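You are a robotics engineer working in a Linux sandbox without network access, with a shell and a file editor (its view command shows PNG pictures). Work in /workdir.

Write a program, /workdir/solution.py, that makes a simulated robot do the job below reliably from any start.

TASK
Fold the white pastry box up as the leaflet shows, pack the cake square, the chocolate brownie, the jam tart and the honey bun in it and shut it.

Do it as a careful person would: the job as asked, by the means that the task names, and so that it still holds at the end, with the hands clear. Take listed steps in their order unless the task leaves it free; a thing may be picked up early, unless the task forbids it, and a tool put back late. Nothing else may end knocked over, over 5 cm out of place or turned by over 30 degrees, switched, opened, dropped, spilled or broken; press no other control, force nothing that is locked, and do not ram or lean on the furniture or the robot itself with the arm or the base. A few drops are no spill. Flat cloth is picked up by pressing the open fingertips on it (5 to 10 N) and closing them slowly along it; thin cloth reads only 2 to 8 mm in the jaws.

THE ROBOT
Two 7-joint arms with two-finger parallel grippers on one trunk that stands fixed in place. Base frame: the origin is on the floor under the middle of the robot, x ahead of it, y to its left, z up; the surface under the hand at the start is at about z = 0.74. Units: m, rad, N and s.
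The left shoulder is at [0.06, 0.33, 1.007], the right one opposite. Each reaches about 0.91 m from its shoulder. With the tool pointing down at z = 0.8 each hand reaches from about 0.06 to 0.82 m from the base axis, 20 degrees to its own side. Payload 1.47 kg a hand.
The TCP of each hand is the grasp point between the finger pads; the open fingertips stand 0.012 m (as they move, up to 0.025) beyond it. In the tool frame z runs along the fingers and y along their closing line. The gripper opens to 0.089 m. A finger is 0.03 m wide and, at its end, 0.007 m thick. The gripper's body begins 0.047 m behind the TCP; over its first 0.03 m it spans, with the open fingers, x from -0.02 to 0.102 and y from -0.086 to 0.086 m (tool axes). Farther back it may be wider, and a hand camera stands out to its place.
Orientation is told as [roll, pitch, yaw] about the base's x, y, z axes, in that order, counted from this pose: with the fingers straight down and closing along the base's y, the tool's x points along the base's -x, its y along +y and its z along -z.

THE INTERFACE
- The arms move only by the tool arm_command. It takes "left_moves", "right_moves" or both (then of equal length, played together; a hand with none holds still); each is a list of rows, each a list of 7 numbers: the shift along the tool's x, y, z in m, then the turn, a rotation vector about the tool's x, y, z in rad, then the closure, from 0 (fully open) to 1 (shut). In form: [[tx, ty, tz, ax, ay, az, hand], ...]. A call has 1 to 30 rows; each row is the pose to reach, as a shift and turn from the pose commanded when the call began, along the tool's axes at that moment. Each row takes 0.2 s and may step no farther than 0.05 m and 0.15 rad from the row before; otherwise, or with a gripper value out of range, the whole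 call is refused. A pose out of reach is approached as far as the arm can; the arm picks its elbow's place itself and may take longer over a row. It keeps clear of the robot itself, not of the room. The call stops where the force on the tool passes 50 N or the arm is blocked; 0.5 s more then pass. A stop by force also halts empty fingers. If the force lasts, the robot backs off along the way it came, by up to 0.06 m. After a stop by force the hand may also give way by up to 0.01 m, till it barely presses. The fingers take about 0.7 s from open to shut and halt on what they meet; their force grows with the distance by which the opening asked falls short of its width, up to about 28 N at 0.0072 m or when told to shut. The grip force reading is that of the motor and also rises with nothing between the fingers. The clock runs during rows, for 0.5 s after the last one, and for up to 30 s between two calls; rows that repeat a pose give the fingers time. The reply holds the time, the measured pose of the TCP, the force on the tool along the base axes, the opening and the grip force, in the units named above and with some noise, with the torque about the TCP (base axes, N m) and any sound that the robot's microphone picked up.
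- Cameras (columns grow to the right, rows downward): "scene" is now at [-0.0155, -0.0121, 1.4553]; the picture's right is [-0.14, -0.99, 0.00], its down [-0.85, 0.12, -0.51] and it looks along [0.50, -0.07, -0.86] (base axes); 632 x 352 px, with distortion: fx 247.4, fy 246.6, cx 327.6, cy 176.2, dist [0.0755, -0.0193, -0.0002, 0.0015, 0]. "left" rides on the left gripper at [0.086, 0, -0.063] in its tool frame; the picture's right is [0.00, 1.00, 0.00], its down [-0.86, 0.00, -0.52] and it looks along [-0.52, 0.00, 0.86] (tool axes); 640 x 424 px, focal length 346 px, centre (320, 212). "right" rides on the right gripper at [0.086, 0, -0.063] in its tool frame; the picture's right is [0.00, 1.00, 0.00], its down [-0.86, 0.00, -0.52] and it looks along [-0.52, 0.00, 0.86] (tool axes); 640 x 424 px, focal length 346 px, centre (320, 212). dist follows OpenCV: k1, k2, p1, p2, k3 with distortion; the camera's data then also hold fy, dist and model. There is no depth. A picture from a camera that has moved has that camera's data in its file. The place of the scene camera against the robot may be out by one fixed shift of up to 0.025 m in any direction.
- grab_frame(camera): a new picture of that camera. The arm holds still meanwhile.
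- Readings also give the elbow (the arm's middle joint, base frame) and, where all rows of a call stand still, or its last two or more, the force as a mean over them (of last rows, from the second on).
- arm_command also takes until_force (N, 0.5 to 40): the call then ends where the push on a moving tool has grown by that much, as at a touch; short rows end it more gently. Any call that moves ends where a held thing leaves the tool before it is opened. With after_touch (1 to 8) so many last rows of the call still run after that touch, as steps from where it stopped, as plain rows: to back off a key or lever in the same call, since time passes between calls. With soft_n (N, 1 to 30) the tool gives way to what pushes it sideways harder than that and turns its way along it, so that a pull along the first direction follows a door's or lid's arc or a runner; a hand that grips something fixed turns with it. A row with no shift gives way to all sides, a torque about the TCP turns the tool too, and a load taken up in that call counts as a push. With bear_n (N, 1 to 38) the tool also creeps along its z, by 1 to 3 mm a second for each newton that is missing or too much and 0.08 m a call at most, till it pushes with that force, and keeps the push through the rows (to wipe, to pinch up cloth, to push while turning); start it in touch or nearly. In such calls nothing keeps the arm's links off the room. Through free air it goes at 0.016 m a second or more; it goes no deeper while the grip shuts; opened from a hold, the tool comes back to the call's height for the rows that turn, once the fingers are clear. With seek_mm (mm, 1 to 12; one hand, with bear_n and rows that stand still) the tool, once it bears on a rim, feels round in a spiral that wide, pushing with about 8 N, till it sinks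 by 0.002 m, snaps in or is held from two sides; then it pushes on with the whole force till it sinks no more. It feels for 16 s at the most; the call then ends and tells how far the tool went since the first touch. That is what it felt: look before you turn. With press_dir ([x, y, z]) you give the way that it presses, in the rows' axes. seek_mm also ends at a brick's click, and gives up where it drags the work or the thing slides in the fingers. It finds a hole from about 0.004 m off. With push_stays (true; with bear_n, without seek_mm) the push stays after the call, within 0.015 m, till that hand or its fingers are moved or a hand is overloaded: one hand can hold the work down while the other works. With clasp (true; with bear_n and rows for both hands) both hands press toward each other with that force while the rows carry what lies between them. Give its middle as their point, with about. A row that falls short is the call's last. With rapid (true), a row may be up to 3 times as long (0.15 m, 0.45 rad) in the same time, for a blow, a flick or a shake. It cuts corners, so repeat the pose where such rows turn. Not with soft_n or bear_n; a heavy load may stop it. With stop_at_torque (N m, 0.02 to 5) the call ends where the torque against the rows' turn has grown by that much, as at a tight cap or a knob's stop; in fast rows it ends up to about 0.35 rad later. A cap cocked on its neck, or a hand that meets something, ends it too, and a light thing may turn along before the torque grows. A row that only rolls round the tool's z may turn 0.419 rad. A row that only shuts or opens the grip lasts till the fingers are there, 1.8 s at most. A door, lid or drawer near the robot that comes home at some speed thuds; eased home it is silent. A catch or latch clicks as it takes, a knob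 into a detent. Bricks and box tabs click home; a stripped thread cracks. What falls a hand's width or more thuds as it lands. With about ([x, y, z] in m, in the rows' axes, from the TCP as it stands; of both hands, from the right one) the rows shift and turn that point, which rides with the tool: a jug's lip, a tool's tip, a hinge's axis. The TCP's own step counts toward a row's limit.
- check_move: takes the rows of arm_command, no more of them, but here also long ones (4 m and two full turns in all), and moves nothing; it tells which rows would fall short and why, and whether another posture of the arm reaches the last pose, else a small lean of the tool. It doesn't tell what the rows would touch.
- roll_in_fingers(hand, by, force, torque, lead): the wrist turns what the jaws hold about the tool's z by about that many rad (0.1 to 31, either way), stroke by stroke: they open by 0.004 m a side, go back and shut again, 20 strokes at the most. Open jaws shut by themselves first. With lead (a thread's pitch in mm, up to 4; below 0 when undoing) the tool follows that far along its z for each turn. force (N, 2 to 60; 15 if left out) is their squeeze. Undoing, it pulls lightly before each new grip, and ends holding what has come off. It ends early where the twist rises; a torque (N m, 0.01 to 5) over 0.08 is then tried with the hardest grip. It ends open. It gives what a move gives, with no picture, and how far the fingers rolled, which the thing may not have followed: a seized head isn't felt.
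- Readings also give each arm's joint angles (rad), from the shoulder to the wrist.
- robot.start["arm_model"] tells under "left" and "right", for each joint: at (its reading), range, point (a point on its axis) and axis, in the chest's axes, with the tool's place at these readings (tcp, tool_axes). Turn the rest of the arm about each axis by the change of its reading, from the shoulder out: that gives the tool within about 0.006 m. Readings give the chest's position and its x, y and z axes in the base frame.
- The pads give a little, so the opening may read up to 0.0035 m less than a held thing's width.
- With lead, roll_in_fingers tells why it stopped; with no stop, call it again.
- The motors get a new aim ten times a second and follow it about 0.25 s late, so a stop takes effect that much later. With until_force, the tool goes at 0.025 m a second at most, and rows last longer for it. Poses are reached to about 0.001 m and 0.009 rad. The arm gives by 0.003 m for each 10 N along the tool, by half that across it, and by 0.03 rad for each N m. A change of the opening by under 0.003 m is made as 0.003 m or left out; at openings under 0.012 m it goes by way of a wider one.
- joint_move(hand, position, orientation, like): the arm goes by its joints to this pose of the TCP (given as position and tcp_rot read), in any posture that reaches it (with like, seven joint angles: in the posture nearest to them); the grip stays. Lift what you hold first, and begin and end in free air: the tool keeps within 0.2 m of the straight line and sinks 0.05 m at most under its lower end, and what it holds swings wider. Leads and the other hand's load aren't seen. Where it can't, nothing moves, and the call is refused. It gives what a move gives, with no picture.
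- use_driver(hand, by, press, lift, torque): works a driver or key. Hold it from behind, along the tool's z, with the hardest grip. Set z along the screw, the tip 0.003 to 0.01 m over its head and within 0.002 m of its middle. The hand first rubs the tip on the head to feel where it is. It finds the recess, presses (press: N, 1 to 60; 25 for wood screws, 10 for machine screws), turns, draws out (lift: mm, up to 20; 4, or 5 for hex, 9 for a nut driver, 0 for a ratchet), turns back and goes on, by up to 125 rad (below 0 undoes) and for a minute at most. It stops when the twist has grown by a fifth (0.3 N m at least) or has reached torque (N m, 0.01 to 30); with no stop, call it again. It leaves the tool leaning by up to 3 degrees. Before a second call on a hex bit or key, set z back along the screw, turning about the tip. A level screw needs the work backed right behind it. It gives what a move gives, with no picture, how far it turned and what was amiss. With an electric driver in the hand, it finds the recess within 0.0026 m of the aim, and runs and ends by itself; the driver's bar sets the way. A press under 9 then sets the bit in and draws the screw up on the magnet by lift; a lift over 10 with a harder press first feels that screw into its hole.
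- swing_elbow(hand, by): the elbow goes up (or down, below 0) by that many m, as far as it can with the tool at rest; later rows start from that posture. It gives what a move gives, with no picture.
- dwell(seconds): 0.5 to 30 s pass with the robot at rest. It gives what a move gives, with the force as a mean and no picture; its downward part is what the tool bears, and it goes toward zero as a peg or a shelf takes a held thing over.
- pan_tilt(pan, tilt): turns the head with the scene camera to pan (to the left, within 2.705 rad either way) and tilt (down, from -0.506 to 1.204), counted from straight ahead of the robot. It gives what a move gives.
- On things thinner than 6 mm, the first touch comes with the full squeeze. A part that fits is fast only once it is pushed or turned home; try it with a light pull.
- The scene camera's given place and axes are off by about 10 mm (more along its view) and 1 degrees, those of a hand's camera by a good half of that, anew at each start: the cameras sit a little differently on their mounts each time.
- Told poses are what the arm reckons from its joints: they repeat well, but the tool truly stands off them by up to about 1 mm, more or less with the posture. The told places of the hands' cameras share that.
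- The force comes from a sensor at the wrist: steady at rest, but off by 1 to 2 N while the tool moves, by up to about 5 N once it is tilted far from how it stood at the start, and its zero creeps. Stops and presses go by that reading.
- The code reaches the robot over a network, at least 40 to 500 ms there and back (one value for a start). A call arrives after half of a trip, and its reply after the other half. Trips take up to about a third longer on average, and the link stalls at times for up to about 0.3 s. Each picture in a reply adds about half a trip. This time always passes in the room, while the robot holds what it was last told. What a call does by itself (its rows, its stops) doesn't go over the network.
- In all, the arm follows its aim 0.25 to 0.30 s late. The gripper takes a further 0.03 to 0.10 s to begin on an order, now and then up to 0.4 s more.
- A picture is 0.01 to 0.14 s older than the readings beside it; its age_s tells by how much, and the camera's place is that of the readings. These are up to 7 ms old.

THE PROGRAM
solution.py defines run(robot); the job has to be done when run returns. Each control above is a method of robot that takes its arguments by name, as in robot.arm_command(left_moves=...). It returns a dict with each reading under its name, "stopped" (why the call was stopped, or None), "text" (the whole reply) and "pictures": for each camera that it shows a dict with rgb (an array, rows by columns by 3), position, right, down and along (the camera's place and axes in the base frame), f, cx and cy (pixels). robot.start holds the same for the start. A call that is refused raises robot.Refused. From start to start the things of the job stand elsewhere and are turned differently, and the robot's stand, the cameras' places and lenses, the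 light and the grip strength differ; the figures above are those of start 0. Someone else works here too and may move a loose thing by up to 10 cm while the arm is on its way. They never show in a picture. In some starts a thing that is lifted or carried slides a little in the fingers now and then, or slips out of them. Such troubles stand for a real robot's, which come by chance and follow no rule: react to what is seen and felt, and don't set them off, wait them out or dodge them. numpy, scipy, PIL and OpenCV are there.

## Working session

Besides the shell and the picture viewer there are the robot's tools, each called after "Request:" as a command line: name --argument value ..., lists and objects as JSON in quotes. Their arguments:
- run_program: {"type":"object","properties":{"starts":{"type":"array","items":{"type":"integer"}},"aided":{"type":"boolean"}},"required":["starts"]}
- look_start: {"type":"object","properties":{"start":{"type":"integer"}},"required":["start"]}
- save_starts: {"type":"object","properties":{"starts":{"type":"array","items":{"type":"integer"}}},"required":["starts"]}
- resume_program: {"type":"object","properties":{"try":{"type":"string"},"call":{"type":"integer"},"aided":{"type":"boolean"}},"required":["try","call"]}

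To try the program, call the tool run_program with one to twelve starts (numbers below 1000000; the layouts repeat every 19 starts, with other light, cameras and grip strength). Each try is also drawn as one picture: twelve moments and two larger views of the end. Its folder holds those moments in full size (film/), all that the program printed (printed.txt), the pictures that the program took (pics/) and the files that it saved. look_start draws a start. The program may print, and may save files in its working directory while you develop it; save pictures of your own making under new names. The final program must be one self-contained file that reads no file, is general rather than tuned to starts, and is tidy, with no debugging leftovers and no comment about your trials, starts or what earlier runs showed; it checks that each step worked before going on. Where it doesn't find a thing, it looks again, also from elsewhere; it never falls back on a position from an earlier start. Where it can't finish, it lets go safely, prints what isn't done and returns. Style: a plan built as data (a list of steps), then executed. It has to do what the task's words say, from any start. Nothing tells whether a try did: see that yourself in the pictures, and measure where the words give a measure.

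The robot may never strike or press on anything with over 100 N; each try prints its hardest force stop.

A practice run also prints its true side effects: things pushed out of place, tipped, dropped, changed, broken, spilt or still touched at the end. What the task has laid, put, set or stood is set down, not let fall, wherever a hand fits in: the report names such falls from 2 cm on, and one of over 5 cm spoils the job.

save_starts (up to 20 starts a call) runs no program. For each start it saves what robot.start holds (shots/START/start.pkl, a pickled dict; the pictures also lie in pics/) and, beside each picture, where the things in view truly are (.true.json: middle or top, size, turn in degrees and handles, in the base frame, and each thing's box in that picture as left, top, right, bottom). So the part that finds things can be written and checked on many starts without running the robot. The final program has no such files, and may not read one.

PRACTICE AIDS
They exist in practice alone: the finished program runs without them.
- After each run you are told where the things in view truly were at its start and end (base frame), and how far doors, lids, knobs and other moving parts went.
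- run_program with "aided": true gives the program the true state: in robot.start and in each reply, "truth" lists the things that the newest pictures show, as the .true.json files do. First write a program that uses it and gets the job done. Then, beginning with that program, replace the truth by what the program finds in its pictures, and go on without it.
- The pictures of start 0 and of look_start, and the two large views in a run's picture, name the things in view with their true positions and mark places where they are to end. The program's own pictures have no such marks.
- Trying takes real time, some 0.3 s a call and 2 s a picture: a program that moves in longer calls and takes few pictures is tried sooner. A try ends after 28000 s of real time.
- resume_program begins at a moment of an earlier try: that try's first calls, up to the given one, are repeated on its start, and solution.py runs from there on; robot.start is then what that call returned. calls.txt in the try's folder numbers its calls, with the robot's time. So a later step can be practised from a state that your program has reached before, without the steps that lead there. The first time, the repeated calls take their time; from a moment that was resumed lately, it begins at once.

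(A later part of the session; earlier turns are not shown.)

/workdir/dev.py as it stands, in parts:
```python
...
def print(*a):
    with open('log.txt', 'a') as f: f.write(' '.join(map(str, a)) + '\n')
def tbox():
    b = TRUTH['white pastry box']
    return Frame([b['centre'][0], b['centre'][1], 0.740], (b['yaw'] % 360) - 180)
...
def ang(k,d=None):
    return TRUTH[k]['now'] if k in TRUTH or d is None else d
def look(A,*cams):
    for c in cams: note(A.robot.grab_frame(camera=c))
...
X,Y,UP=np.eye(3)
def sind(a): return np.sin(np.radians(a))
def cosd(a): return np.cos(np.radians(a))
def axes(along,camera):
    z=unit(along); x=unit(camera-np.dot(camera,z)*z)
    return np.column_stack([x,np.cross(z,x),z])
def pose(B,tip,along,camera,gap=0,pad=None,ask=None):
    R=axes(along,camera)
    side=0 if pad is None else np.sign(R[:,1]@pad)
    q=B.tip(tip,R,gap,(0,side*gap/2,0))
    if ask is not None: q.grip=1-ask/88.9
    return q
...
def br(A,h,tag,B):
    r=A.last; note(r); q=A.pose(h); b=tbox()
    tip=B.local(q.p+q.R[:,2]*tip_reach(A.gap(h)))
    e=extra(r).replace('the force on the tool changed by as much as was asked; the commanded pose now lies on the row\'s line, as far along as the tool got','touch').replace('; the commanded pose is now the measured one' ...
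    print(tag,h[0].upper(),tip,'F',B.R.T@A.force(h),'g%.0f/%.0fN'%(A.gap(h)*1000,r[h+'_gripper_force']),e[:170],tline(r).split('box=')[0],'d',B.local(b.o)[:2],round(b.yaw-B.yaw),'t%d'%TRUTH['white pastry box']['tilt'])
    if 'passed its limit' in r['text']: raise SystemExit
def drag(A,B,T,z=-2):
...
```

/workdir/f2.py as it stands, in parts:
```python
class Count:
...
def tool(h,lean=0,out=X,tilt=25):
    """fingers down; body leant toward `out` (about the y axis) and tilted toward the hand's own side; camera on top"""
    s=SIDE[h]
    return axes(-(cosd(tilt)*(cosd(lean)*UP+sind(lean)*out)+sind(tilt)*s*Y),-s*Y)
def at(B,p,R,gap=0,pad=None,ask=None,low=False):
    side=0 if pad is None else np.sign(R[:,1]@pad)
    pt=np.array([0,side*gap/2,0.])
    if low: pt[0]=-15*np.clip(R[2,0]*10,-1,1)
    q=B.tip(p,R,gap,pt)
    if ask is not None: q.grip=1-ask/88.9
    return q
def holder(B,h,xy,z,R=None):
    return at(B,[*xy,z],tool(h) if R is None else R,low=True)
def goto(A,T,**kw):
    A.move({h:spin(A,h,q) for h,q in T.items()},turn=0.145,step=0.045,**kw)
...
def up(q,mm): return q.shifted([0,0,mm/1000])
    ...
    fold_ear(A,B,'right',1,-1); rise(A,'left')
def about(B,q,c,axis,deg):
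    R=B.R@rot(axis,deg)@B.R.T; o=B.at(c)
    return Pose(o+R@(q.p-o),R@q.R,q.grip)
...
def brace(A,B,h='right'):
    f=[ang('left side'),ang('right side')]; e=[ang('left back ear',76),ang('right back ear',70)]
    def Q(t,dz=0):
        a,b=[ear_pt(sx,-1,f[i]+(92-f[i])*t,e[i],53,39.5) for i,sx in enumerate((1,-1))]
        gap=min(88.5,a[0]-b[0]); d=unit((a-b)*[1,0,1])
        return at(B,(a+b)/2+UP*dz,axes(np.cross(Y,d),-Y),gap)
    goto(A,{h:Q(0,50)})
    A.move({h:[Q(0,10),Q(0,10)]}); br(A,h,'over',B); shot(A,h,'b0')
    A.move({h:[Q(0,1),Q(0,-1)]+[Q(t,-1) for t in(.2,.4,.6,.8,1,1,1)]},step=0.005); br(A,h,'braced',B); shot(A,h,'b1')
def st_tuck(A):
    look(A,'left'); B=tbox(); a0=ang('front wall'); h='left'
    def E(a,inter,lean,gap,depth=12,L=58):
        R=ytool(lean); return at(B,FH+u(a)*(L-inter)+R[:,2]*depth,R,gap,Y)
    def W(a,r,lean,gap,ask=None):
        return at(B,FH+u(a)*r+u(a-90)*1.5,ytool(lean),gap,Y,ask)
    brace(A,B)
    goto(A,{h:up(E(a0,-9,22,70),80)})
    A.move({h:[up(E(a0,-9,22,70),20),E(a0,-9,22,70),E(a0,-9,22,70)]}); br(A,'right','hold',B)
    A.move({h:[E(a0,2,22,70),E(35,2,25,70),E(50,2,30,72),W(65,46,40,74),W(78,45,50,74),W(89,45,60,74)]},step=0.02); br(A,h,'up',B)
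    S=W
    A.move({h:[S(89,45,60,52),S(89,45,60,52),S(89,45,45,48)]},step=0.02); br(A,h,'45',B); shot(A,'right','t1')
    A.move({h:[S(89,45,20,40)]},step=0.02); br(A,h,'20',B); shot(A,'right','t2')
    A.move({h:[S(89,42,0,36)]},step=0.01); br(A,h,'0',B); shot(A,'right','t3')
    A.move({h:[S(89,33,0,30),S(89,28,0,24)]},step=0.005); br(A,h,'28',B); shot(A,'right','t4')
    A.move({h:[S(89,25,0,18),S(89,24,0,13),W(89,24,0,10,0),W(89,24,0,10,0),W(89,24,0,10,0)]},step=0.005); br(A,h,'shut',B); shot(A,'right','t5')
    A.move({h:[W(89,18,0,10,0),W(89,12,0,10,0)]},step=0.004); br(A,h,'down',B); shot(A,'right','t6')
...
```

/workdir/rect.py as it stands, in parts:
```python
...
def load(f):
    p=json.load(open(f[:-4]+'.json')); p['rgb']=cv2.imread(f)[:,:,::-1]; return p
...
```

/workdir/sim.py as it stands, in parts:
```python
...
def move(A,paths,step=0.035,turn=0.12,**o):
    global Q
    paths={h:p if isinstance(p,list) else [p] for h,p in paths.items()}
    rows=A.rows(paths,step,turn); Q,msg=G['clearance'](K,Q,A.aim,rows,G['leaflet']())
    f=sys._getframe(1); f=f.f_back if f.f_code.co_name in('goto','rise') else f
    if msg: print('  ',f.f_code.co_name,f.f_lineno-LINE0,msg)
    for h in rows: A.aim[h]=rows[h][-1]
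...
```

```bash
cd /workdir
grep -v shot runs/027_start17/log.txt | cut -c1-200; grep -v shot runs/032_start17/log.txt | cut -c1-200
```

```text
== st_lever after call 0
placed L [-96.4  29.6   0.6] F [0.2 0.1 2.8] g80/1N    d [0. 0.] 0 t0
placed R [108.  -11.    8.9] F [-3.4 -2.5 20.5] g0/18N    d [0. 0.] 0 t0
63 L [  1.8  28.7 169.3] F [-4.9  0.6  1.1] g24/2N  Ls=53 Rs=10 fw=1 bw=24  d [43.  0.] -1 t58
63 R [112.7 -11.6  10.8] F [ 1.4 -2.5 23.6] g0/18N  Ls=53 Rs=10 fw=1 bw=24  d [43.  0.] -1 t58
pinch L [ -4.4  28.6 167.6] F [-5.1  2.4  2.2] g3/21N  Ls=53 Rs=7 fw=1 bw=24  d [45.  0.] -1 t60
down L [-75.4  29.8  25.7] F [ 0.4 -0.4  0.9] g3/21N  Ls=27 Rs=98 Rbe=-5 fw=1 bw=6 lid=-1 Lw=1  d [3. 2.] 0 t1
over L [-61.4  30.1  17.2] F [0.3 0.3 1.2] g3/21N  Ls=27 Rs=137 Rfe=-3 Rbe=-4 bw=3 Lw=1  d [4. 2.] 0 t0
free L [-96.6  30.   99.5] F [0.1 0.  0.1] g40/0N  Rs=74 Rfe=-1 Rbe=-1 bw=3 lid=-1 Lw=1  d [1. 2.] 0 t0
== st_far after call 8
hold L [-30.1  62.6   9.3] F [-4.6  5.7 21.1] g0/18N  Ls=27 Rs=74 Rfe=-1 bw=3 Lw=1  d [0. 0.] 0 t0
top R [ 34.9 -31.6  33. ] F [ 2.2 -0.4  9. ] g28/2N  Ls=141 Rs=74 Lfe=-14 Rfe=-1 Lbe=-14 Rbe=-1 bw=3  d [-1. -2.] -1 t0
rest R [ 76.6 -31.6 118. ] F [ 0.4 -0.4 -0.3] g34/0N  Ls=77 Rs=74 Lfe=-1 Rfe=-1 Lbe=-1 Rbe=-1 bw=3  d [-1. -2.] -1 t0
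== st_ears after call 14
hold R [  45.3 -220.9    8.6] F [-5.1  1.2 25.7] g0/18N  Rfe=-1 Lbe=-1 bw=4 Lw=1 flap=1  d [0. 0.] 0 t4
ear top L [55.6 58.4 19.8] F [-0.8  0.1  0.3] g0/20N  Ls=67 Lfe=155 Lbe=-1 fw=-0 bw=3 Lw=1 flap=1  d [-6.  -1.1] 1 t3
ear rest L [ 50.2 111.2  79.4] F [ 0.2 -0.1  0.4] g0/20N  Lfe=84 Lbe=-1 fw=-0 bw=2 Lw=1 flap=1  d [-6.  -1.1] 1 t2
ear top L [-55.2  58.5  20.3] F [0.6 0.4 0.2] g0/19N  Rs=73 Lfe=84 Rfe=138 Lbe=-1 fw=-0 Lw=1 flap=1  d [-6.  -1.1] 1 t3
ear rest L [-50.3 111.5  79.5] F [ 0.  -0.3  0.1] g0/20N  Lfe=84 Rfe=73 Lbe=-1 fw=-0 bw=2 Lw=1 flap=1  d [-6.  -1.1] 1 t2
ear top L [-51.7 -77.9  20.1] F [ 0.3 -0.1  0.1] g0/19N  Ls=67 Rs=75 Rfe=73 Lbe=-1 Rbe=135 Lw=1 flap=1  d [-5.  -1.1] 1 t0
ear rest L [ -58.6 -123.9   79. ] F [ 0.  -0.3  0.1] g0/20N  Ls=67 Rs=73 Rfe=73 Lbe=-1 Rbe=71 bw=0 Lw=1 flap=1  d [-5.  -1.1] 1 t1
hold L [-0.1 99.4  8.9] F [-4.3  5.7 20.7] g0/18N  Ls=67 Rs=73 Lfe=84 Rfe=73 lid=-1 Lw=1 flap=1  d [ 0. -1.] 0 t0
ear top R [ 55.7 -58.6  20.2] F [ 0.  -0.7  0. ] g0/17N  Ls=74 Rs=73 Lfe=84 Rfe=73 Lbe=147 Rbe=71 bw=2  d [ 0. -1.] 0 t0
ear rest R [  50.6 -111.4   80.5] F [ 0.2 -0.4 -0.3] g0/17N  Ls=74 Rs=73 Lfe=84 Rfe=73 Lbe=77 Rbe=71 bw=2  d [ 0. -1.] 0 t0
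== end 35
== st_lever after call 2
placed L [-96.4  29.6   0.6] F [0.2 0.1 2.8] g80/1N    d [0. 0.] 0 t0
placed R [108.  -11.    8.9] F [-3.4 -2.5 20.5] g0/18N    d [0. 0.] 0 t0
63 L [  1.8  28.7 169.3] F [-4.9  0.6  1.1] g24/2N  Ls=53 Rs=10 fw=1 bw=24  d [43.  0.] -1 t58
63 R [112.7 -11.6  10.8] F [ 1.4 -2.5 23.6] g0/18N  Ls=53 Rs=10 fw=1 bw=24  d [43.  0.] -1 t58
pinch L [ -4.4  28.6 167.6] F [-5.1  2.4  2.2] g3/21N  Ls=53 Rs=7 fw=1 bw=24  d [45.  0.] -1 t60
down L [-72.7  30.1  24.9] F [0.4 0.2 1. ] g3/21N  Ls=27 Rs=103 Rbe=-5 fw=1 bw=6 lid=-1 Lw=1  d [4. 2.] 0 t1
free L [-97.6  29.8  99.7] F [ 0.4 -0.2  0.4] g46/0N  Rs=52 Rbe=-2 fw=1 bw=6 lid=-1 Lw=1  d [3. 3.] -1 t0
== st_far after call 9
hold L [-39.7  63.    9.1] F [-4.   4.8 19.6] g0/18N  Ls=27 Rs=52 fw=1 bw=6 Lw=1  d [ 0. -1.] 0 t0
top R [ 43.1 -30.3  20.5] F [ 7.9  3.9 22. ] g23/5N  Ls=154 Rs=52 Lfe=-53 Lbe=-53 Rbe=-2 bw=3  d [-1. -2.] -1 t0
rest R [ 76.  -31.6 116.2] F [ 0.2 -0.7 -0.1] g34/0N  Ls=82 Rs=52 Lfe=-35 Lbe=-35 Rbe=-2 bw=3  d [-1. -2.] -1 t0
== st_near after call 15
hold R [ 40.  -63.8   8.6] F [-7.7  0.6 29.1] g0/18N  Ls=82 Rs=49 Lbe=-35 Rbe=-2 bw=3 lid=-2 Lw=1  d [ 2.  -0.9] 0 t0
top L [-32.9  31.8  20.5] F [-4.   4.8 20. ] g21/3N  Ls=82 Rs=160 Lfe=-34 Rfe=-72 Lbe=-35 Rbe=-72 bw=3  d [ 3.  -0.9] 0 t0
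rest L [-76.4  31.3 116. ] F [-0.1 -0.1  0.1] g35/0N  Ls=82 Rs=82 Rfe=-36 Lbe=-35 Rbe=-36 bw=3 lid=-2 Lw=1  d [ 4.  -0.9] 0 t0
== st_ears after call 21
hold R [  44.3 -220.6    8.8] F [-3.6  2.  16.5] g0/18N  Rs=82 Rfe=-36 Lbe=-35 bw=1 Lw=1 flap=1  d [0. 0.] 0 t1
ear top L [57.7 93.7 34.7] F [ 0.1 -0.6  0.3] g0/0N stops so far: 1, the hardest at 59 N | stopped in row 12 (left hand): the force on the tool passed its limit at 59 N (the readings are from after th
ear rest L [ 51.6 111.   74.9] F [0.2 0.3 0.2] g0/0N stops so far: 1, the hardest at 59 N Ls=81 Lfe=-28 Lbe=-35 Lw=1 flap=1  d [-58.9 -33.1] 15 t0
ear top L [-66.   46.   14.7] F [0.3 0.1 0.4] g0/0N stops so far: 1, the hardest at 59 N Ls=81 Lfe=-28 Rfe=-34 Lw=1 flap=1  d [-58.9 -33.1] 15 t0
ear rest L [-48.6 111.1  74.4] F [-0.1  0.3 -0.1] g0/0N stops so far: 1, the hardest at 59 N Lfe=-28 Lbe=-35 Lw=1 flap=1  d [-58.9 -33.1] 15 t0
ear top L [-62.4 -63.   15.5] F [0.6 0.  0.6] g0/0N stops so far: 1, the hardest at 59 N Ls=84 Rs=66 Lbe=-34 Rbe=-36 bw=2 Lw=1 flap=1  d [-56.9 -32. ] 14 t2
ear rest L [ -55.3 -121.9   74.7] F [ 0.3 -0.2  0.1] g0/0N stops so far: 1, the hardest at 59 N Ls=84 Rs=66 Lbe=-34 Rbe=-36 bw=2 Lw=1 flap=1  d [-56.9 -32. ] 14 t2
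hold L [ 0.9 99.9  9.5] F [-1.7  3.8 15.5] g0/9N stops so far: 1, the hardest at 59 N Ls=81 Rs=81 Lfe=-28 Rfe=-29 lid=-1 Lw=1 flap=1  d [-0.4 -2. ] 1 t0
ear top R [  82.5 -144.5   34.6] F [ 0.5 -1.  -0.2] g0/18N stops so far: 2, the hardest at 59 N | stopped in row 9 (right hand): the force on the tool passed its limit at 54 N (the readings are from a
ear rest R [  49.6 -109.6   75. ] F [ 0.3 -0.7 -0.3] g0/18N stops so far: 2, the hardest at 59 N Ls=81 Rs=82 Lfe=-28 Rfe=-29 Lbe=-11 wt=1 bw=1 lid=-1  d [6.7 2.7] 4 t0
== st_pitch after call 40
pinch R [82.1 48.8 23.9] F [-0.1 -0.4  3.2] g3/21N stops so far: 2, the hardest at 59 N Ls=88 Rs=82 Lfe=-28 Rfe=-29 Lbe=-11 Rbe=-36 wt=1 bw=1  d [-1.   0.3] 0 t0
pitch R [81.5 75.5 44.3] F [-1.  -0.1  5. ] g3/22N stops so far: 2, the hardest at 59 N Ls=90 Rs=82 Lfe=-39 Rfe=-35 Lbe=-11 Rbe=-36 fw=9 wt=4 iw=4 bw=1  d [-1.4 24.3] -1 t19
free R [84.6 49.4 91.2] F [ 0.2 -0.6 -0.3] g40/0N stops so far: 2, the hardest at 59 N Ls=82 Rs=82 Lfe=-38 Rfe=-33 Lbe=-11 Rbe=-36 fw=1 wt=1 iw=1 bw=2  d [-0.1  3.2] 0 t0
== st_front after call 45
hold R [ -0.7 -30.6   3.4] F [-6.6  0.  20.4] g0/20N stops so far: 2, the hardest at 59 N Ls=82 Rs=82 Lfe=-38 Rfe=-33 Lbe=-11 Rbe=-36 fw=1 wt=1 iw=1 bw=2  d [0. 0.] 0 t0
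pinched L [  1.6 123.   70.9] F [1.1 2.  2.8] g0/18N stops so far: 2, the hardest at 59 N Ls=82 Rs=82 Lfe=-36 Rfe=-33 Lbe=-11 Rbe=-36 fw=19 wt=65 iw=14 bw=1  d [ 3.7 -5.2] 0 t0
132 L [  0.  123.6  26.7] F [-0.1  0.4  0.4] g0/20N stops so far: 2, the hardest at 59 N Ls=82 Lfe=-34 Rfe=-33 Lbe=-11 fw=9 wt=28 iw=2 bw=1 lid=-1 Lw=1  d [  4.6 -85.6] 3 t0
free L [  0.6 125.6 127.4] F [-0.2 -0.2  0.3] g40/0N stops so far: 2, the hardest at 59 N Lfe=-34 Rfe=-33 Lbe=-11 fw=9 wt=28 iw=2 bw=1 lid=-1 Lw=1 flap=1  d [  4.6 -85.6] 3 t0
== st_tuck after call 53
hold R [  1.5 -74.2   4.5] F [-0.3 -0.3  1.7] g0/20N stops so far: 2, the hardest at 59 N Ls=82 Rs=82 Lfe=-34 Rfe=-33 Lbe=-11 Rbe=-36 fw=8 wt=26 iw=2 bw=1  d [-0.3 -0.9] 0 t0
over L [ 0.8 60.3 55.8] F [0.1 0.1 0.3] g0/19N stops so far: 2, the hardest at 59 N Ls=82 Rs=82 Lfe=-34 Rfe=-33 Lbe=-11 Rbe=-36 fw=8 wt=26 iw=2 bw=1  d [0. 0.] 0 t0
open L [ 1.  84.9 59.2] F [-0.1 -0.1 -0.1] g50/0N stops so far: 2, the hardest at 59 N Ls=82 Rs=82 Lfe=-34 Rfe=-33 Lbe=-11 Rbe=-36 fw=8 wt=26 iw=2 bw=1  d [0. 0.] 0 t0
44 L [ 0.7 74.2 42.9] F [-0.3  0.1  0.8] g30/0N stops so far: 2, the hardest at 59 N Ls=82 Rs=82 Lfe=-34 Rfe=-33 Lbe=-11 Rbe=-36 fw=8 wt=26 iw=2 bw=1  d [0. 0.] 0 t0
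26 L [ 0.8 79.4 25. ] F [-0.   0.2  0. ] g18/0N stops so far: 2, the hardest at 59 N Ls=82 Rs=82 Lfe=-34 Rfe=-33 Lbe=-11 Rbe=-36 fw=8 wt=26 iw=2 bw=1  d [0. 0.] 0 t0
shut L [ 0.8 83.5 21.7] F [-0.1 -0.1  0.5] g0/20N stops so far: 2, the hardest at 59 N Ls=82 Rs=82 Lfe=-34 Rfe=-33 Lbe=-11 Rbe=-36 fw=8 wt=26 iw=2 bw=1  d [0. 0.] 0 t0
free L [ 0.7 83.1 99.7] F [-0.1  0.1 -0.2] g30/0N stops so far: 2, the hardest at 59 N Ls=82 Rs=82 Lfe=-34 Lbe=-11 Rbe=-36 fw=8 wt=26 iw=2 bw=1 lid=-1  d [-0.3 -0.9] 0 t0
== end 68
```

```bash
cd /workdir && sed -n 1,22p runs/027_start17/calls.txt | cut -c1-150; grep -n "shot" runs/027_start17/log.txt | cut -c1-60 | head
```

```text
1 3.5 s arm_command
2 7.3 s arm_command
3 7.5 s grab_frame
4 11.0 s arm_command
5 12.8 s arm_command
6 15.8 s arm_command
7 18.0 s arm_command
8 21.2 s arm_command
9 24.5 s arm_command
10 28.9 s arm_command
11 29.1 s grab_frame
12 30.8 s arm_command
13 32.6 s arm_command
14 37.4 s arm_command
15 40.2 s arm_command
16 42.6 s arm_command
17 42.8 s grab_frame
18 44.8 s arm_command
19 46.4 s arm_command
20 48.1 s arm_command
21 52.9 s arm_command
22 54.9 s arm_command
22:  shot left ears3 Ls=67 Rs=73 Lfe=84 Rfe=73 Lbe=-1 Rbe=71
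26:  shot right ears4 Lfe=84 Rfe=73 Lbe=77 Rbe=70 bw=2 lid=-
```

```bash
cd /workdir && python3 - <<'E'
s=open('f2.py').read()
s=s.replace("[Q(t,-1) for t in(.2,.4,.6,.8,1,1,1)]","[Q(t,-1) for t in(.2,.4,.6,.8,1)]+[Q(1,-4)]*3")
s=s.replace("    brace(A,B)\n","    brace(A,B); a0=ang('front wall'); B=tbox()\n")
s=s.replace("    if 'passed","    if 'passed")
open('f2.py','w').write(s)
E
AT=16 ./mk ears tuck f2.py
```

```text
(no output)
```

Request:
resume_program --try "027_start17" --call 16 --aided true

```text
start 17: the program ran to its end; ended at 52 s after 5 calls; force stops 1, the hardest at 50 N; side effects: bake box front is still touched; bake box lid is still touched; bake box left front ear is still touched; picture: runs/037_start17/film.png
truly, at the start (base frame, m): white pastry box middle [0.383, -0.165, 0.741], turned -176.0 degrees; cake square middle [0.535, 0.1, 0.752], turned 143.0 degrees; white pastry box inside top [0.383, -0.167, 0.743], turned -176.0 degrees; chocolate brownie middle [0.423, 0.258, 0.751], turned 101.0 degrees; jam tart middle [0.279, 0.058, 0.75], turned 169.0 degrees; honey bun middle [0.369, 0.143, 0.752], turned 29.0 degrees; box leaflet middle [0.647, -0.187, 0.873], turned -85.0 degrees; white pastry box back wall middle [0.39, -0.276, 0.741], turned to -0.0 degrees (shut 90.0, open 0.0); white pastry box left back ear middle [0.496, -0.269, 0.741], turned to 0.0 degrees (shut 90.0, open 0.0); white pastry box left side middle [0.489, -0.158, 0.741], turned to 0.0 degrees (shut 90.0, open 0.0); white pastry box right back ear middle [0.285, -0.282, 0.741], turned to 0.0 degrees (shut 90.0, open 0.0); white pastry box lid middle [0.397, -0.382, 0.741], turned to 0.0 degrees (shut 90.0, open 0.0); white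 pastry box left lid wing middle [0.493, -0.379, 0.741], turned to 0.0 degrees (shut 90.0, open 0.0); white pastry box right side middle [0.277, -0.172, 0.741], turned to 0.0 degrees (shut 90.0, open 0.0); white pastry box front wall middle [0.376, -0.054, 0.741], turned to -0.0 degrees (shut 90.0, open 0.0); white pastry box left front ear middle [0.482, -0.046, 0.741], turned to -0.0 degrees (shut 90.0, open 0.0)
truly, at the end (base frame, m): white pastry box middle [0.298, -0.198, 0.742], turned -176.0 degrees; white pastry box inside top [0.298, -0.2, 0.743], turned -176.0 degrees; chocolate brownie middle [0.423, 0.258, 0.751], turned 101.0 degrees; jam tart middle [0.279, 0.058, 0.75], turned 169.0 degrees; white pastry box left front ear middle [0.353, -0.093, 0.771], turned to 54.8 degrees (shut 90.0, open 0.0); white pastry box lid middle [0.315, -0.414, 0.742], turned to -0.2 degrees (shut 90.0, open 0.0); white pastry box left lid wing middle [0.411, -0.41, 0.742], turned to 1.4 degrees (shut 90.0, open 0.0); white pastry box front wall middle [0.289, -0.087, 0.742], turned to -0.0 degrees (shut 90.0, open 0.0); white pastry box wall top middle [0.287, -0.059, 0.742], turned to 0.3 degrees (shut 90.0, open 0.0); white pastry box inner wall middle [0.285, -0.032, 0.742], turned to 0.1 degrees (shut 90.0, open 0.0); white pastry box left back ear middle [0.393, -0.302, 0.765], turned to -0.9 degrees (shut 90.0, open 0.0); white pastry box back wall middle [0.306, -0.309, 0.742], turned to 0.2 degrees (shut 90.0, open 0.0); white pastry box lid flap middle [0.322, -0.516, 0.742], turned to 0.7 degrees (shut 90.0, open 0.0); white pastry box left side middle [0.384, -0.191, 0.766], turned to 77.7 degrees (shut 90.0, open 0.0); white pastry box right lid wing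 middle [0.219, -0.425, 0.742], turned to 0.1 degrees (shut 90.0, open 0.0); white pastry box right front ear middle [0.201, -0.093, 0.765], turned to -1.1 degrees (shut 90.0, open 0.0)
truly, parts that move: white pastry box back wall turns from 90 (shut) to 0 (open) degrees: -0 at the start, -0 to 23.7 on the way, 0.2 at the end; white pastry box left back ear turns from 90 (shut) to 0 (open) degrees: 0 at the start, -14 to 0.3 on the way, -0.9 at the end; white pastry box left side turns from 90 (shut) to 0 (open) degrees: 0 at the start, 0 to 141.3 on the way, 77.7 at the end; white pastry box right back ear turns from 90 (shut) to 0 (open) degrees: 0 at the start, -4.8 to 0 on the way, -1.2 at the end; white pastry box lid turns from 90 (shut) to 0 (open) degrees: 0 at the start, -2.1 to 6.9 on the way, -0.2 at the end; white pastry box left lid wing turns from 90 (shut) to 0 (open) degrees: 0 at the start, 0 to 5.2 on the way, 1.4 at the end; white pastry box right side turns from 90 (shut) to 0 (open) degrees: 0 at the start, 0 to 137 on the way, 73.9 at the end; white pastry box front wall turns from 90 (shut) to 0 (open) degrees: -0 at the start, -0 to 1.1 on the way, -0 at the end
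```

```bash
cd /workdir && ./lg; ./mont 37 3 0.7
```

```text
/workdir/runs/037_start17
== st_ears after call 16
hold R [  44.2 -220.6    8.8] F [-4.2  0.4 16.5] g0/18N  Rs=74 Lfe=-1 Rfe=-1 Lbe=-1 bw=4  d [0. 0.] 0 t4
ear top L [45.2 88.2 11. ] F [ 0.5 -0.3  0.4] g0/20N stops so far: 1, the hardest at 50 N | stopped in row 13 (right hand): the force on the tool passed its limit at 50 N (the readings are from after the stop) Ls=78 Lfe=55 Rfe=-1 
== end 21Traceback (most recent call last):
  File "/workdir/./mont", line 15, in <module>
    cv2.imwrite('/workdir/v/a.png',np.vstack([np.hstack(ims[i:i+cols]) for i in range(0,len(ims),cols)]))
                                   ~~~~~~~~~^^^^^^^^^^^^^^^^^^^^^^^^^^^^^^^^^^^^^^^^^^^^^^^^^^^^^^^^^^^^
    return _nx.concatenate(arrs, 0, dtype=dtype, casting=casting)
           ~~~~~~~~~~~~~~~^^^^^^^^^^^^^^^^^^^^^^^^^^^^^^^^^^^^^^^
ValueError: need at least one array to concatenate
```

```bash
cd /workdir && ls runs/037_start17 runs/037_start17/film; grep -n "def ear" -A14 runs/027_start17/solution.py | cut -c1-220
```

```text
runs/037_start17:
calls.txt
film
film.png
log.txt
pics
printed.txt
solution.py

runs/037_start17/film:
00_13s.png
01_18s.png
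02_18s.png
03_25s.png
04_31s.png
05_31s.png
06_37s.png
07_37s.png
08_43s.png
09_48s.png
10_48s.png
11_52s.png
353:def ear(B,h,sx,sy,top=150,z=20,r=38):
354-    R=tool(h); s=(48-z)/-R[2,2]
355-    C=np.array([R@[a*15,b*w,-d] for a in(-1,1) for b in(-1,1) for d,w in((0,4),(s,11))])[:,:2]
356-    def P(a,extra=0):
357-        e=np.array([-sx*sind(a),sy*cosd(a)]); n=np.array([sx*cosd(a),sy*sind(a)])
358-        d=C@n; w=np.exp(-(d-d.min())/2); c=w@C/w.sum()
359-        p=np.array([sx*83,sy*83.2])+e*(r-c@e)+n*(1.5+extra-d.min())
360-        return at(B,[*p,z],R)
361-    return [P(10,32)]+[P(a) for a in np.linspace(10,top,9)],[P(a) for a in (130,110,90,70)]
362-def fold_ear(A,B,h,sx,sy):
363-    path,back=ear(B,h,sx,sy)
364-    goto(A,{h:up(path[0],60)})
365-    A.move({h:path+[path[-1]]*3},step=0.02); br(A,h,'ear top',B)
366-    A.move({h:back+[up(back[-1],60)]},step=0.03); br(A,h,'ear rest',B)
367-def st_ears(A):
```

View /workdir/runs/037_start17/film.png

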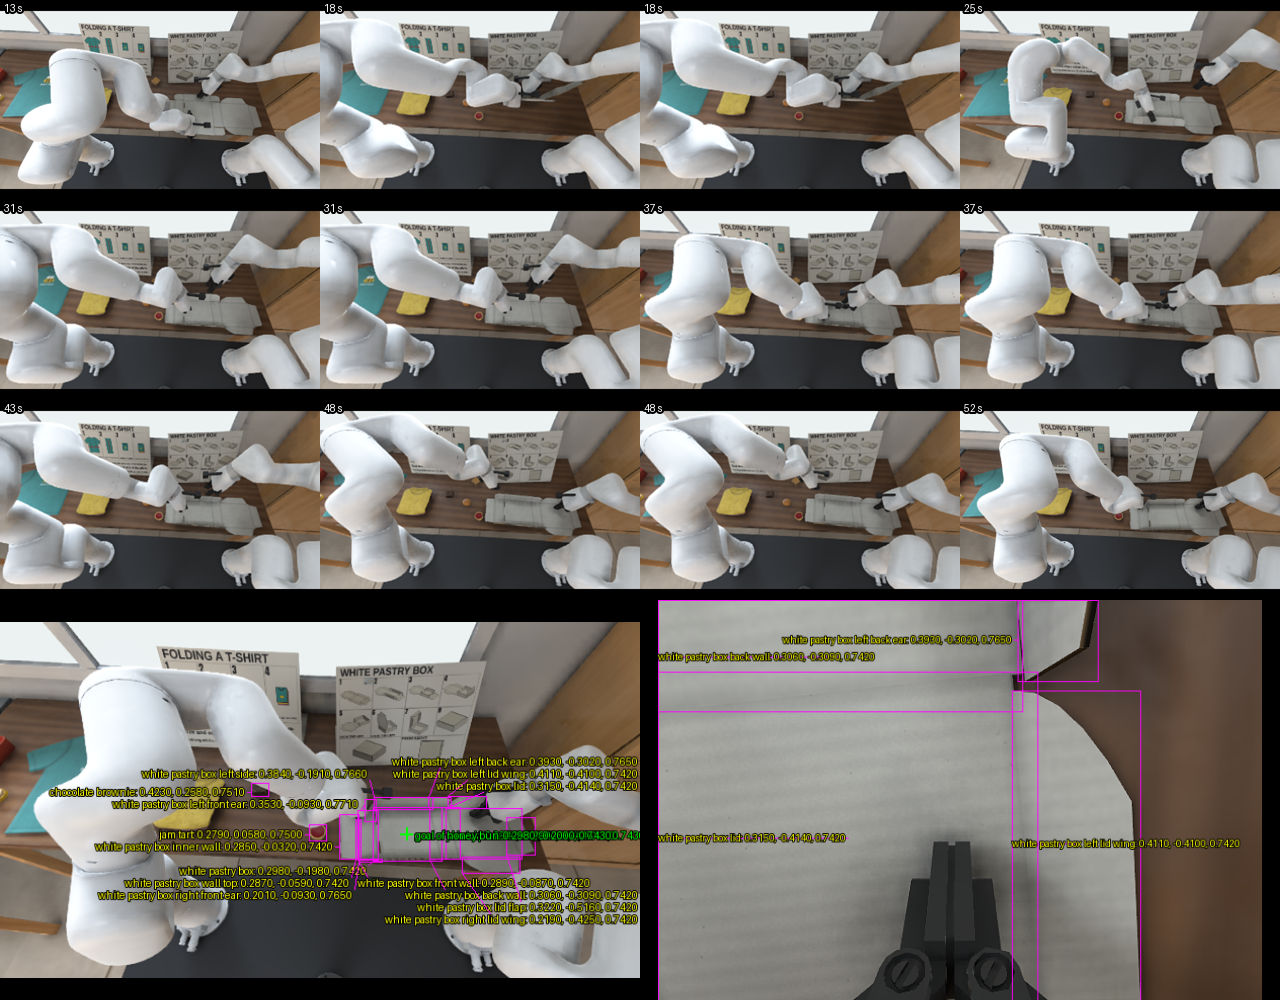

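```bash
cd /workdir
python3 - <<'E'
import json,glob,numpy as np
for s in range(19):
    T={x['name']:x for f in glob.glob(f'shots/{s}/pics/*.true.json') for x in json.load(open(f))['things']}
    b=T['white pastry box']; l=T.get('box leaflet'); c=np.array(b['centre'][:2]); w=b['yaw']%360-180
    n=np.array([np.cos(np.radians(l['yaw']+90)),np.sin(np.radians(l['yaw']+90))]); o=np.array(l['centre'][:2])-0.0965*n
    P=[T[k]['centre'][:2] for k in('cake square','chocolate brownie','jam tart','honey bun') if k in T]
    P.sort(key=lambda p:p[1])
    print(s,'box %.2f %.2f %+3.0f'%(*c,w),'leaf %.3f %.2f %+3.0f'%(*o,l['yaw']+90),' '.join('(%.2f %.2f)'%tuple(p) for p in P))
E
```

```text
Traceback (most recent call last):
  File "<stdin>", line 5, in <module>
TypeError: 'NoneType' object is not subscriptable
```

```bash
cd /workdir && cat > lay.py <<'E'
import json,glob,numpy as np
for s in range(19):
    T={x['name']:x for f in glob.glob(f'shots/{s}/pics/*.true.json') for x in json.load(open(f))['things']}
    b=T['white pastry box']; l=T.get('box leaflet'); c=np.array(b['centre'][:2]); w=b['yaw']%360-180
    t='leaf ?'
    if l:
        n=np.array([np.cos(np.radians(l['yaw']+90)),np.sin(np.radians(l['yaw']+90))]); o=np.array(l['centre'][:2])-0.0965*n
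        t='leaf %.3f %.2f %+3.0f'%(*o,l['yaw']+90)
    P=[T[k]['centre'][:2] for k in('cake square','chocolate brownie','jam tart','honey bun') if k in T]
    P.sort(key=lambda p:p[1])
    print(s,'box %.2f %.2f %+3.0f'%(*c,w),t,' '.join('(%.2f %.2f)'%tuple(p) for p in P))
E
python3 lay.py
```

```text
0 box 0.39 -0.25  -8 leaf ? (0.49 -0.03) (0.32 0.01) (0.45 0.16) (0.34 0.17)
1 box 0.44 -0.17 -16 leaf ? (0.32 0.04) (0.54 0.11) (0.44 0.16) (0.36 0.24)
2 box 0.45 -0.21  -9 leaf 0.600 -0.23  -5 (0.64 0.04) (0.34 0.08) (0.49 0.09) (0.36 0.24)
3 box 0.43 -0.12 -14 leaf ? (0.35 0.15) (0.58 0.17) (0.45 0.23) (0.33 0.24)
4 box 0.39 -0.15 -12 leaf 0.564 -0.19  -1 (0.26 0.08) (0.41 0.15) (0.33 0.18) (0.52 0.18)
5 box 0.38 -0.21  -1 leaf 0.560 -0.28  -4 (0.52 0.07) (0.27 0.07) (0.36 0.12) (0.52 0.19)
6 box 0.32 -0.00  -5 leaf 0.503 -0.18  -8 (0.49 0.19) (0.47 0.28) (0.54 0.29) (0.36 0.29)
7 box 0.52 -0.18 -11 leaf 0.653 -0.30  -5 (0.35 -0.05) (0.59 0.08) (0.37 0.10) (0.49 0.13)
8 box 0.37 -0.25  -3 leaf ? (0.49 0.00) (0.53 0.10) (0.40 0.11) (0.54 0.20)
9 box 0.44 -0.15 -26 leaf 0.604 -0.20  -3 (0.31 0.03) (0.43 0.11) (0.45 0.21) (0.33 0.24)
10 box 0.36 -0.23 -18 leaf 0.560 -0.32  -1 (0.24 0.02) (0.52 0.03) (0.33 0.04) (0.42 0.20)
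11 box 0.40 -0.17 +16 leaf 0.595 -0.10  +2 (0.42 0.12) (0.32 0.12) (0.52 0.23) (0.40 0.26)
12 box 0.46 -0.03 -17 leaf 0.622 -0.09  -2 (0.41 0.21) (0.33 0.22) (0.56 0.24) (0.38 0.34)
13 box 0.42 -0.25  +2 leaf 0.573 -0.30  -2 (0.46 0.02) (0.34 0.02) (0.50 0.16) (0.30 0.17)
14 box 0.40 -0.15 -15 leaf ? (0.49 0.10) (0.36 0.11) (0.31 0.22) (0.52 0.29)
15 box 0.50 -0.20  -9 leaf 0.665 -0.32  +0 (0.36 0.03) (0.49 0.11) (0.41 0.16) (0.58 0.18)
16 box 0.38 -0.31  +1 leaf 0.540 -0.36  +3 (0.40 -0.05) (0.52 -0.02) (0.31 0.07) (0.34 0.18)
17 box 0.38 -0.17  +4 leaf 0.551 -0.20  +5 (0.28 0.06) (0.54 0.10) (0.37 0.14) (0.42 0.26)
18 box 0.48 -0.14  -3 leaf ? (0.54 0.12) (0.42 0.22) (0.59 0.25) (0.50 0.30)
```

```bash
cd /workdir && python3 - <<'E'
s=open('f2.py').read()
i=s.index('def ear(B'); j=s.index('def about')
new='''def sync(A,h): A.aim[h]=A.pose(h)
def bear(A,B,h,xy,R,n=16):
    goto(A,{h:holder(B,h,xy,90,R)})
    A.move({h:[holder(B,h,xy,v,R) for v in (20,6)]})
    q=A.aim[h]
    A.move({h:[q]*5},bear_n=n,push_stays=True,press_dir=list(map(float,q.R.T@-UP))); br(A,h,'bear',B)
def unbear(A,h,dz=100):
    A.move({h:up(A.aim[h],dz)}); sync(A,h)
def ear(B,h,sx,sy,top=115,z=25,r=38):
    R=tool(h); s=(50-z)/-R[2,2]
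    C=np.array([R@[a*15,b*w,-d] for a in(-1,1) for b in(-1,1) for d,w in((0,4),(s,11))])[:,:2]
    def P(a,extra=0):
        e=np.array([-sx*sind(a),sy*cosd(a)]); n=np.array([sx*cosd(a),sy*sind(a)])
        d=C@n; w=np.exp(-(d-d.min())/2); c=w@C/w.sum()
        p=np.array([sx*85,sy*83.2])+e*(r-c@e)+n*(1.5+extra-d.min())
        return at(B,[*p,z],R)
    lead=-(C[:,1]*sy).min()
    def S(x,v,gap,ask=None): return at(B,[sx*x,sy*(83.2+v+lead),z],R,gap,None,ask)
    crease=[P(10,32)]+[P(a) for a in np.linspace(10,top,7)]+[S(50,15,0),S(52,42,0)]
    squeeze=[S(68,42,30),S(85,42,58),S(85,42,58),S(85,-28,58),S(84,-33,40),S(83,-36,20),S(82,-36,6,0),S(82,-36,6,0),S(82,-36,6,0)]
    back=[S(84,-33,40),S(85,-28,58),S(85,-28,58),S(85,20,58),up(S(85,20,58),60)]
    return crease,squeeze,back
def fold_ear(A,B,h,sx,sy):
    crease,squeeze,back=ear(B,h,sx,sy)
    goto(A,{h:up(crease[0],60)})
    A.move({h:crease},step=0.02); br(A,h,'ear crease',B)
    A.move({h:squeeze},step=0.02); br(A,h,'ear squeeze',B)
    A.move({h:back},step=0.03); br(A,h,'ear rest',B)
def st_ears(A):
    look(A,'left'); B=tbox()
    bear(A,B,'right',(45,-235),tool('right'),20)
    fold_ear(A,B,'left',-1,-1); unbear(A,'right'); B=tbox()
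    goto(A,{'left':holder(B,'left',(-20,45),120)})
    bear(A,B,'left',(0,55),tool('left'),20)
    fold_ear(A,B,'right',1,-1); unbear(A,'left'); B=tbox()
    goto(A,{'left':at(B,[100,150,100],tool('left'))})
    bear(A,B,'right',(0,-55),axes(-UP,-Y),20)
    fold_ear(A,B,'left',1,1); fold_ear(A,B,'left',-1,1); unbear(A,'right')
'''
s=s[:i]+new+s[j:]
open('f2.py','w').write(s)
E
AT=16 ./mk far tuck f2.py;  python3 sim.py 17 box=0.315,-0.17,0 Ls=76 Rs=74 Lbe=90 Rbe=90 fw=20; AT=16 ./mk ears ears f2.py
```

```text
== st_far after call 16
== st_near after call 16
== st_ears after call 16
   fold_ear 99 hh=9@11/15
== st_pitch after call 16
== st_front after call 16
== st_tuck after call 16
== end 16
```

Request:
resume_program --try "027_start17" --call 16 --aided true

```text
start 17: the program ran to its end; ended at 115 s after 31 calls; force stops 0; side effects: none; picture: runs/038_start17/film.png
truly, at the start (base frame, m): white pastry box middle [0.383, -0.165, 0.741], turned -176.0 degrees; cake square middle [0.535, 0.1, 0.752], turned 143.0 degrees; white pastry box inside top [0.383, -0.167, 0.743], turned -176.0 degrees; chocolate brownie middle [0.423, 0.258, 0.751], turned 101.0 degrees; jam tart middle [0.279, 0.058, 0.75], turned 169.0 degrees; honey bun middle [0.369, 0.143, 0.752], turned 29.0 degrees; box leaflet middle [0.647, -0.187, 0.873], turned -85.0 degrees; white pastry box back wall middle [0.39, -0.276, 0.741], turned to -0.0 degrees (shut 90.0, open 0.0); white pastry box left back ear middle [0.496, -0.269, 0.741], turned to 0.0 degrees (shut 90.0, open 0.0); white pastry box left side middle [0.489, -0.158, 0.741], turned to 0.0 degrees (shut 90.0, open 0.0); white pastry box right back ear middle [0.285, -0.282, 0.741],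 turned to 0.0 degrees (shut 90.0, open 0.0); white pastry box lid middle [0.397, -0.382, 0.741], turned to 0.0 degrees (shut 90.0, open 0.0); white pastry box left lid wing middle [0.493, -0.379, 0.741], turned to 0.0 degrees (shut 90.0, open 0.0); white pastry box right side middle [0.277, -0.172, 0.741], turned to 0.0 degrees (shut 90.0, open 0.0); white pastry box front wall middle [0.376, -0.054, 0.741], turned to -0.0 degrees (shut 90.0, open 0.0); white pastry box left front ear middle [0.482, -0.046, 0.741], turned to -0.0 degrees (shut 90.0, open 0.0)
truly, at the end (base frame, m): white pastry box middle [0.324, -0.171, 0.741], turned 179.0 degrees; cake square middle [0.535, 0.1, 0.752], turned 143.0 degrees; white pastry box inside top [0.324, -0.173, 0.743], turned 179.0 degrees; chocolate brownie middle [0.423, 0.258, 0.751], turned 101.0 degrees; jam tart middle [0.279, 0.058, 0.75], turned 169.0 degrees; white pastry box right front ear middle [0.265, -0.087, 0.774], turned to 91.4 degrees (shut 90.0, open 0.0); white pastry box right back ear middle [0.26, -0.252, 0.773], turned to 92.6 degrees (shut 90.0, open 0.0); white pastry box left back ear middle [0.384, -0.255, 0.772], turned to 91.3 degrees (shut 90.0, open 0.0); white pastry box back wall middle [0.322, -0.282, 0.742], turned to 2.0 degrees (shut 90.0, open 0.0); white pastry box front wall middle [0.326, -0.06, 0.742], turned to 0.3 degrees (shut 90.0, open 0.0); white pastry box wall top middle [0.327, -0.032, 0.742], turned to -0.0 degrees (shut 90.0, open 0.0); white pastry box inner wall middle [0.327, -0.004, 0.742], turned to -0.0 degrees (shut 90.0, open 0.0); white pastry box right side middle [0.235, -0.169, 0.765], turned to 72.1 degrees (shut 90.0, open 0.0); white pastry box left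 side middle [0.412, -0.172, 0.765], turned to 75.3 degrees (shut 90.0, open 0.0); white pastry box left front ear middle [0.385, -0.089, 0.773], turned to 91.0 degrees (shut 90.0, open 0.0); white pastry box lid middle [0.32, -0.388, 0.744], turned to -1.2 degrees (shut 90.0, open 0.0)
truly, parts that move: white pastry box back wall turns from 90 (shut) to 0 (open) degrees: -0 at the start, -0.4 to 3.8 on the way, 2 at the end; white pastry box left back ear turns from 90 (shut) to 0 (open) degrees: 0 at the start, -0.9 to 172 on the way, 91.3 at the end; white pastry box left side turns from 90 (shut) to 0 (open) degrees: 0 at the start, 0 to 89.1 on the way, 75.3 at the end; white pastry box right back ear turns from 90 (shut) to 0 (open) degrees: 0 at the start, -1.2 to 172 on the way, 92.6 at the end; white pastry box lid turns from 90 (shut) to 0 (open) degrees: 0 at the start, -2.3 to 0.5 on the way, -1.2 at the end; white pastry box left lid wing turns from 90 (shut) to 0 (open) degrees: 0 at the start, 0 to 1.4 on the way, 1.4 at the end; white pastry box right side turns from 90 (shut) to 0 (open) degrees: 0 at the start, 0 to 87.7 on the way, 72.1 at the end; white pastry box front wall turns from 90 (shut) to 0 (open) degrees: -0 at the start, -0 to 0.3 on the way, 0.3 at the end
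```

```bash
cd /workdir && W=300 ./lg
```

```text
/workdir/runs/038_start17
== st_ears after call 16
bear R [  44.  -220.3    8.7] F [-6.1  0.3 20.3] g0/18N  Rs=74 Lfe=-1 Rfe=-1 Lbe=-1 bw=4  d [0. 0.] 0 t4
ear crease L [ -51.8 -149.5   25.4] F [-0.   0.5  0.4] g0/20N  Ls=77 Rs=74 Rfe=-1 Lbe=-1 Rbe=54 bw=1  d [1. 1.] 0 t1
ear squeeze L [-80.2 -72.9  25.9] F [ 2.  -3.5  0.5] g8/24N  Ls=77 Rs=88 Rfe=-1 Lbe=-1 Rbe=172  d [1. 1.] 0 t0
ear rest L [ -84.2 -127.4   85.6] F [0.2 0.2 0.2] g58/0N  Ls=77 Rs=72 Rfe=-1 Lbe=-1 Rbe=93  d [1. 1.] 0 t0
bear L [ 1.3 41.   9.2] F [-3.6  5.6 19.8] g0/18N  Ls=77 Rs=72 Lfe=-1 Rfe=-1 Lbe=-1 Rbe=93  d [ 1. -2.] 0 t0
ear crease R [  52.1 -138.4   25.3] F [ 0.1 -0.5 -0.3] g0/17N  Ls=77 Rs=72 Lfe=-1 Rfe=-1 Lbe=55 Rbe=93 bw=2  d [ 1. -2.] 0 t0
ear squeeze R [ 82.4 -61.1  24.8] F [ 0.8 -3.8 -0.2] g8/24N  Ls=89 Rs=72 Lfe=-1 Rfe=-1 Lbe=172 Rbe=93 bw=2  d [ 2. -2.] 0 t0
ear rest R [  85.4 -116.6   84.9] F [ 0.1 -0.7 -0.3] g58/0N  Ls=75 Rs=72 Lfe=-1 Rfe=-1 Lbe=91 Rbe=93 bw=2  d [ 3.  -1.9] 0 t0
bear R [  0.3 -54.1   2.5] F [-6.3 -2.9 18.5] g0/18N  Ls=75 Rs=72 Lfe=-1 Rfe=-1 Lbe=91 Rbe=93 bw=2  d [-0.  1.] 0 t0
ear crease L [ 51.6 138.   25.1] F [0.1 0.1 0.4] g0/19N  Ls=77 Rs=72 Lfe=54 Rfe=-1 Lbe=91 Rbe=93 bw=2  d [-0.  1.] 0 t0
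ear squeeze L [80.8 60.7 25. ] F [-0.9  2.6  0.6] g8/24N  Ls=89 Rs=72 Lfe=172 Rfe=-1 Lbe=91 Rbe=93 bw=2  d [1. 1.] 0 t0
ear rest L [ 84.8 116.6  85.3] F [ 0.1 -0.2  0.1] g58/0N  Ls=75 Rs=72 Lfe=91 Rfe=-1 Lbe=91 Rbe=93 bw=2  d [1. 1.] 0 t0
ear crease L [-52.1 138.2  25.2] F [ 0.1 -0.1  0.1] g0/19N  Ls=75 Rs=74 Lfe=91 Rfe=55 Lbe=91 Rbe=93 bw=2  d [2. 1.] 0 t0
ear squeeze L [-78.9  61.2  25.4] F [3.1 0.6 0.9] g8/24N  Ls=75 Rs=88 Lfe=91 Rfe=172 Lbe=91 Rbe=93 bw=2  d [2. 1.] 0 t0
ear rest L [-85.2 117.2  84.6] F [0.3 0.3 0.4] g58/0N  Ls=75 Rs=72 Lfe=91 Rfe=91 Lbe=91 Rbe=93 bw=2  d [2. 1.] 0 t0
== end 47
```

```bash
cd /workdir
AT=47 ./mk pitch tuck f2.py
```

```text
(no output)
```

Request:
resume_program --try "038_start17" --call 47 --aided true

```text
start 17: the program ran to its end; ended at 176 s after 33 calls; force stops 0; side effects: bake box roll is still touched; bake box inner is still touched; bake box right back ear is still touched; bake box left back ear is still touched; picture: runs/039_start17/film.png
truly, at the start (base frame, m): white pastry box middle [0.383, -0.165, 0.741], turned -176.0 degrees; cake square middle [0.535, 0.1, 0.752], turned 143.0 degrees; white pastry box inside top [0.383, -0.167, 0.743], turned -176.0 degrees; chocolate brownie middle [0.423, 0.258, 0.751], turned 101.0 degrees; jam tart middle [0.279, 0.058, 0.75], turned 169.0 degrees; honey bun middle [0.369, 0.143, 0.752], turned 29.0 degrees; box leaflet middle [0.647, -0.187, 0.873], turned -85.0 degrees; white pastry box back wall middle [0.39, -0.276, 0.741], turned to -0.0 degrees (shut 90.0, open 0.0); white pastry box left back ear middle [0.496, -0.269, 0.741], turned to 0.0 degrees (shut 90.0, open 0.0); white pastry box left side middle [0.489, -0.158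, 0.741], turned to 0.0 degrees (shut 90.0, open 0.0); white pastry box right back ear middle [0.285, -0.282, 0.741], turned to 0.0 degrees (shut 90.0, open 0.0); white pastry box lid middle [0.397, -0.382, 0.741], turned to 0.0 degrees (shut 90.0, open 0.0); white pastry box left lid wing middle [0.493, -0.379, 0.741], turned to 0.0 degrees (shut 90.0, open 0.0); white pastry box right side middle [0.277, -0.172, 0.741], turned to 0.0 degrees (shut 90.0, open 0.0); white pastry box front wall middle [0.376, -0.054, 0.741], turned to -0.0 degrees (shut 90.0, open 0.0); white pastry box left front ear middle [0.482, -0.046, 0.741], turned to -0.0 degrees (shut 90.0, open 0.0)
truly, at the end (base frame, m): white pastry box middle [0.326, -0.181, 0.741], turned 179.0 degrees; white pastry box inside top [0.326, -0.183, 0.743], turned 179.0 degrees; chocolate brownie middle [0.423, 0.258, 0.751], turned 101.0 degrees; jam tart middle [0.279, 0.058, 0.75], turned 169.0 degrees; honey bun middle [0.369, 0.143, 0.752], turned 29.0 degrees; white pastry box inner wall middle [0.327, -0.088, 0.789], turned to 113.9 degrees (shut 90.0, open 0.0); white pastry box wall top middle [0.328, -0.066, 0.785], turned to 7.3 degrees (shut 90.0, open 0.0); white pastry box front wall middle [0.328, -0.081, 0.762], turned to 56.3 degrees (shut 90.0, open 0.0); white pastry box left front ear middle [0.379, -0.099, 0.765], turned to 89.9 degrees (shut 90.0, open 0.0); white pastry box right front ear middle [0.276, -0.099, 0.765], turned to 94.7 degrees (shut 90.0, open 0.0); white pastry box right back ear middle [0.271, -0.259, 0.765], turned to 98.1 degrees (shut 90.0, open 0.0); white pastry box left back ear middle [0.377, -0.261, 0.765], turned to 97.8 degrees (shut 90.0, open 0.0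); white pastry box back wall middle [0.323, -0.292, 0.743], turned to 4.4 degrees (shut 90.0, open 0.0); white pastry box right side middle [0.245, -0.179, 0.766], turned to 91.9 degrees (shut 90.0, open 0.0); white pastry box left side middle [0.406, -0.183, 0.766], turned to 92.0 degrees (shut 90.0, open 0.0); white pastry box lid middle [0.321, -0.398, 0.75], turned to -0.8 degrees (shut 90.0, open 0.0)
truly, parts that move: white pastry box back wall turns from 90 (shut) to 0 (open) degrees: -0 at the start, -0.4 to 8.5 on the way, 4.4 at the end; white pastry box left back ear turns from 90 (shut) to 0 (open) degrees: 0 at the start, -0.9 to 172 on the way, 97.8 at the end; white pastry box left side turns from 90 (shut) to 0 (open) degrees: 0 at the start, 0 to 92 on the way, 92 at the end; white pastry box right back ear turns from 90 (shut) to 0 (open) degrees: 0 at the start, -1.2 to 172 on the way, 98.1 at the end; white pastry box lid turns from 90 (shut) to 0 (open) degrees: 0 at the start, -2.3 to 0.5 on the way, -0.8 at the end; white pastry box left lid wing turns from 90 (shut) to 0 (open) degrees: 0 at the start, 0 to 1.4 on the way, 1.3 at the end; white pastry box right side turns from 90 (shut) to 0 (open) degrees: 0 at the start, 0 to 92 on the way, 91.9 at the end; white pastry box front wall turns from 90 (shut) to 0 (open) degrees: -0 at the start, -0 to 61.3 on the way, 56.3 at the end
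```

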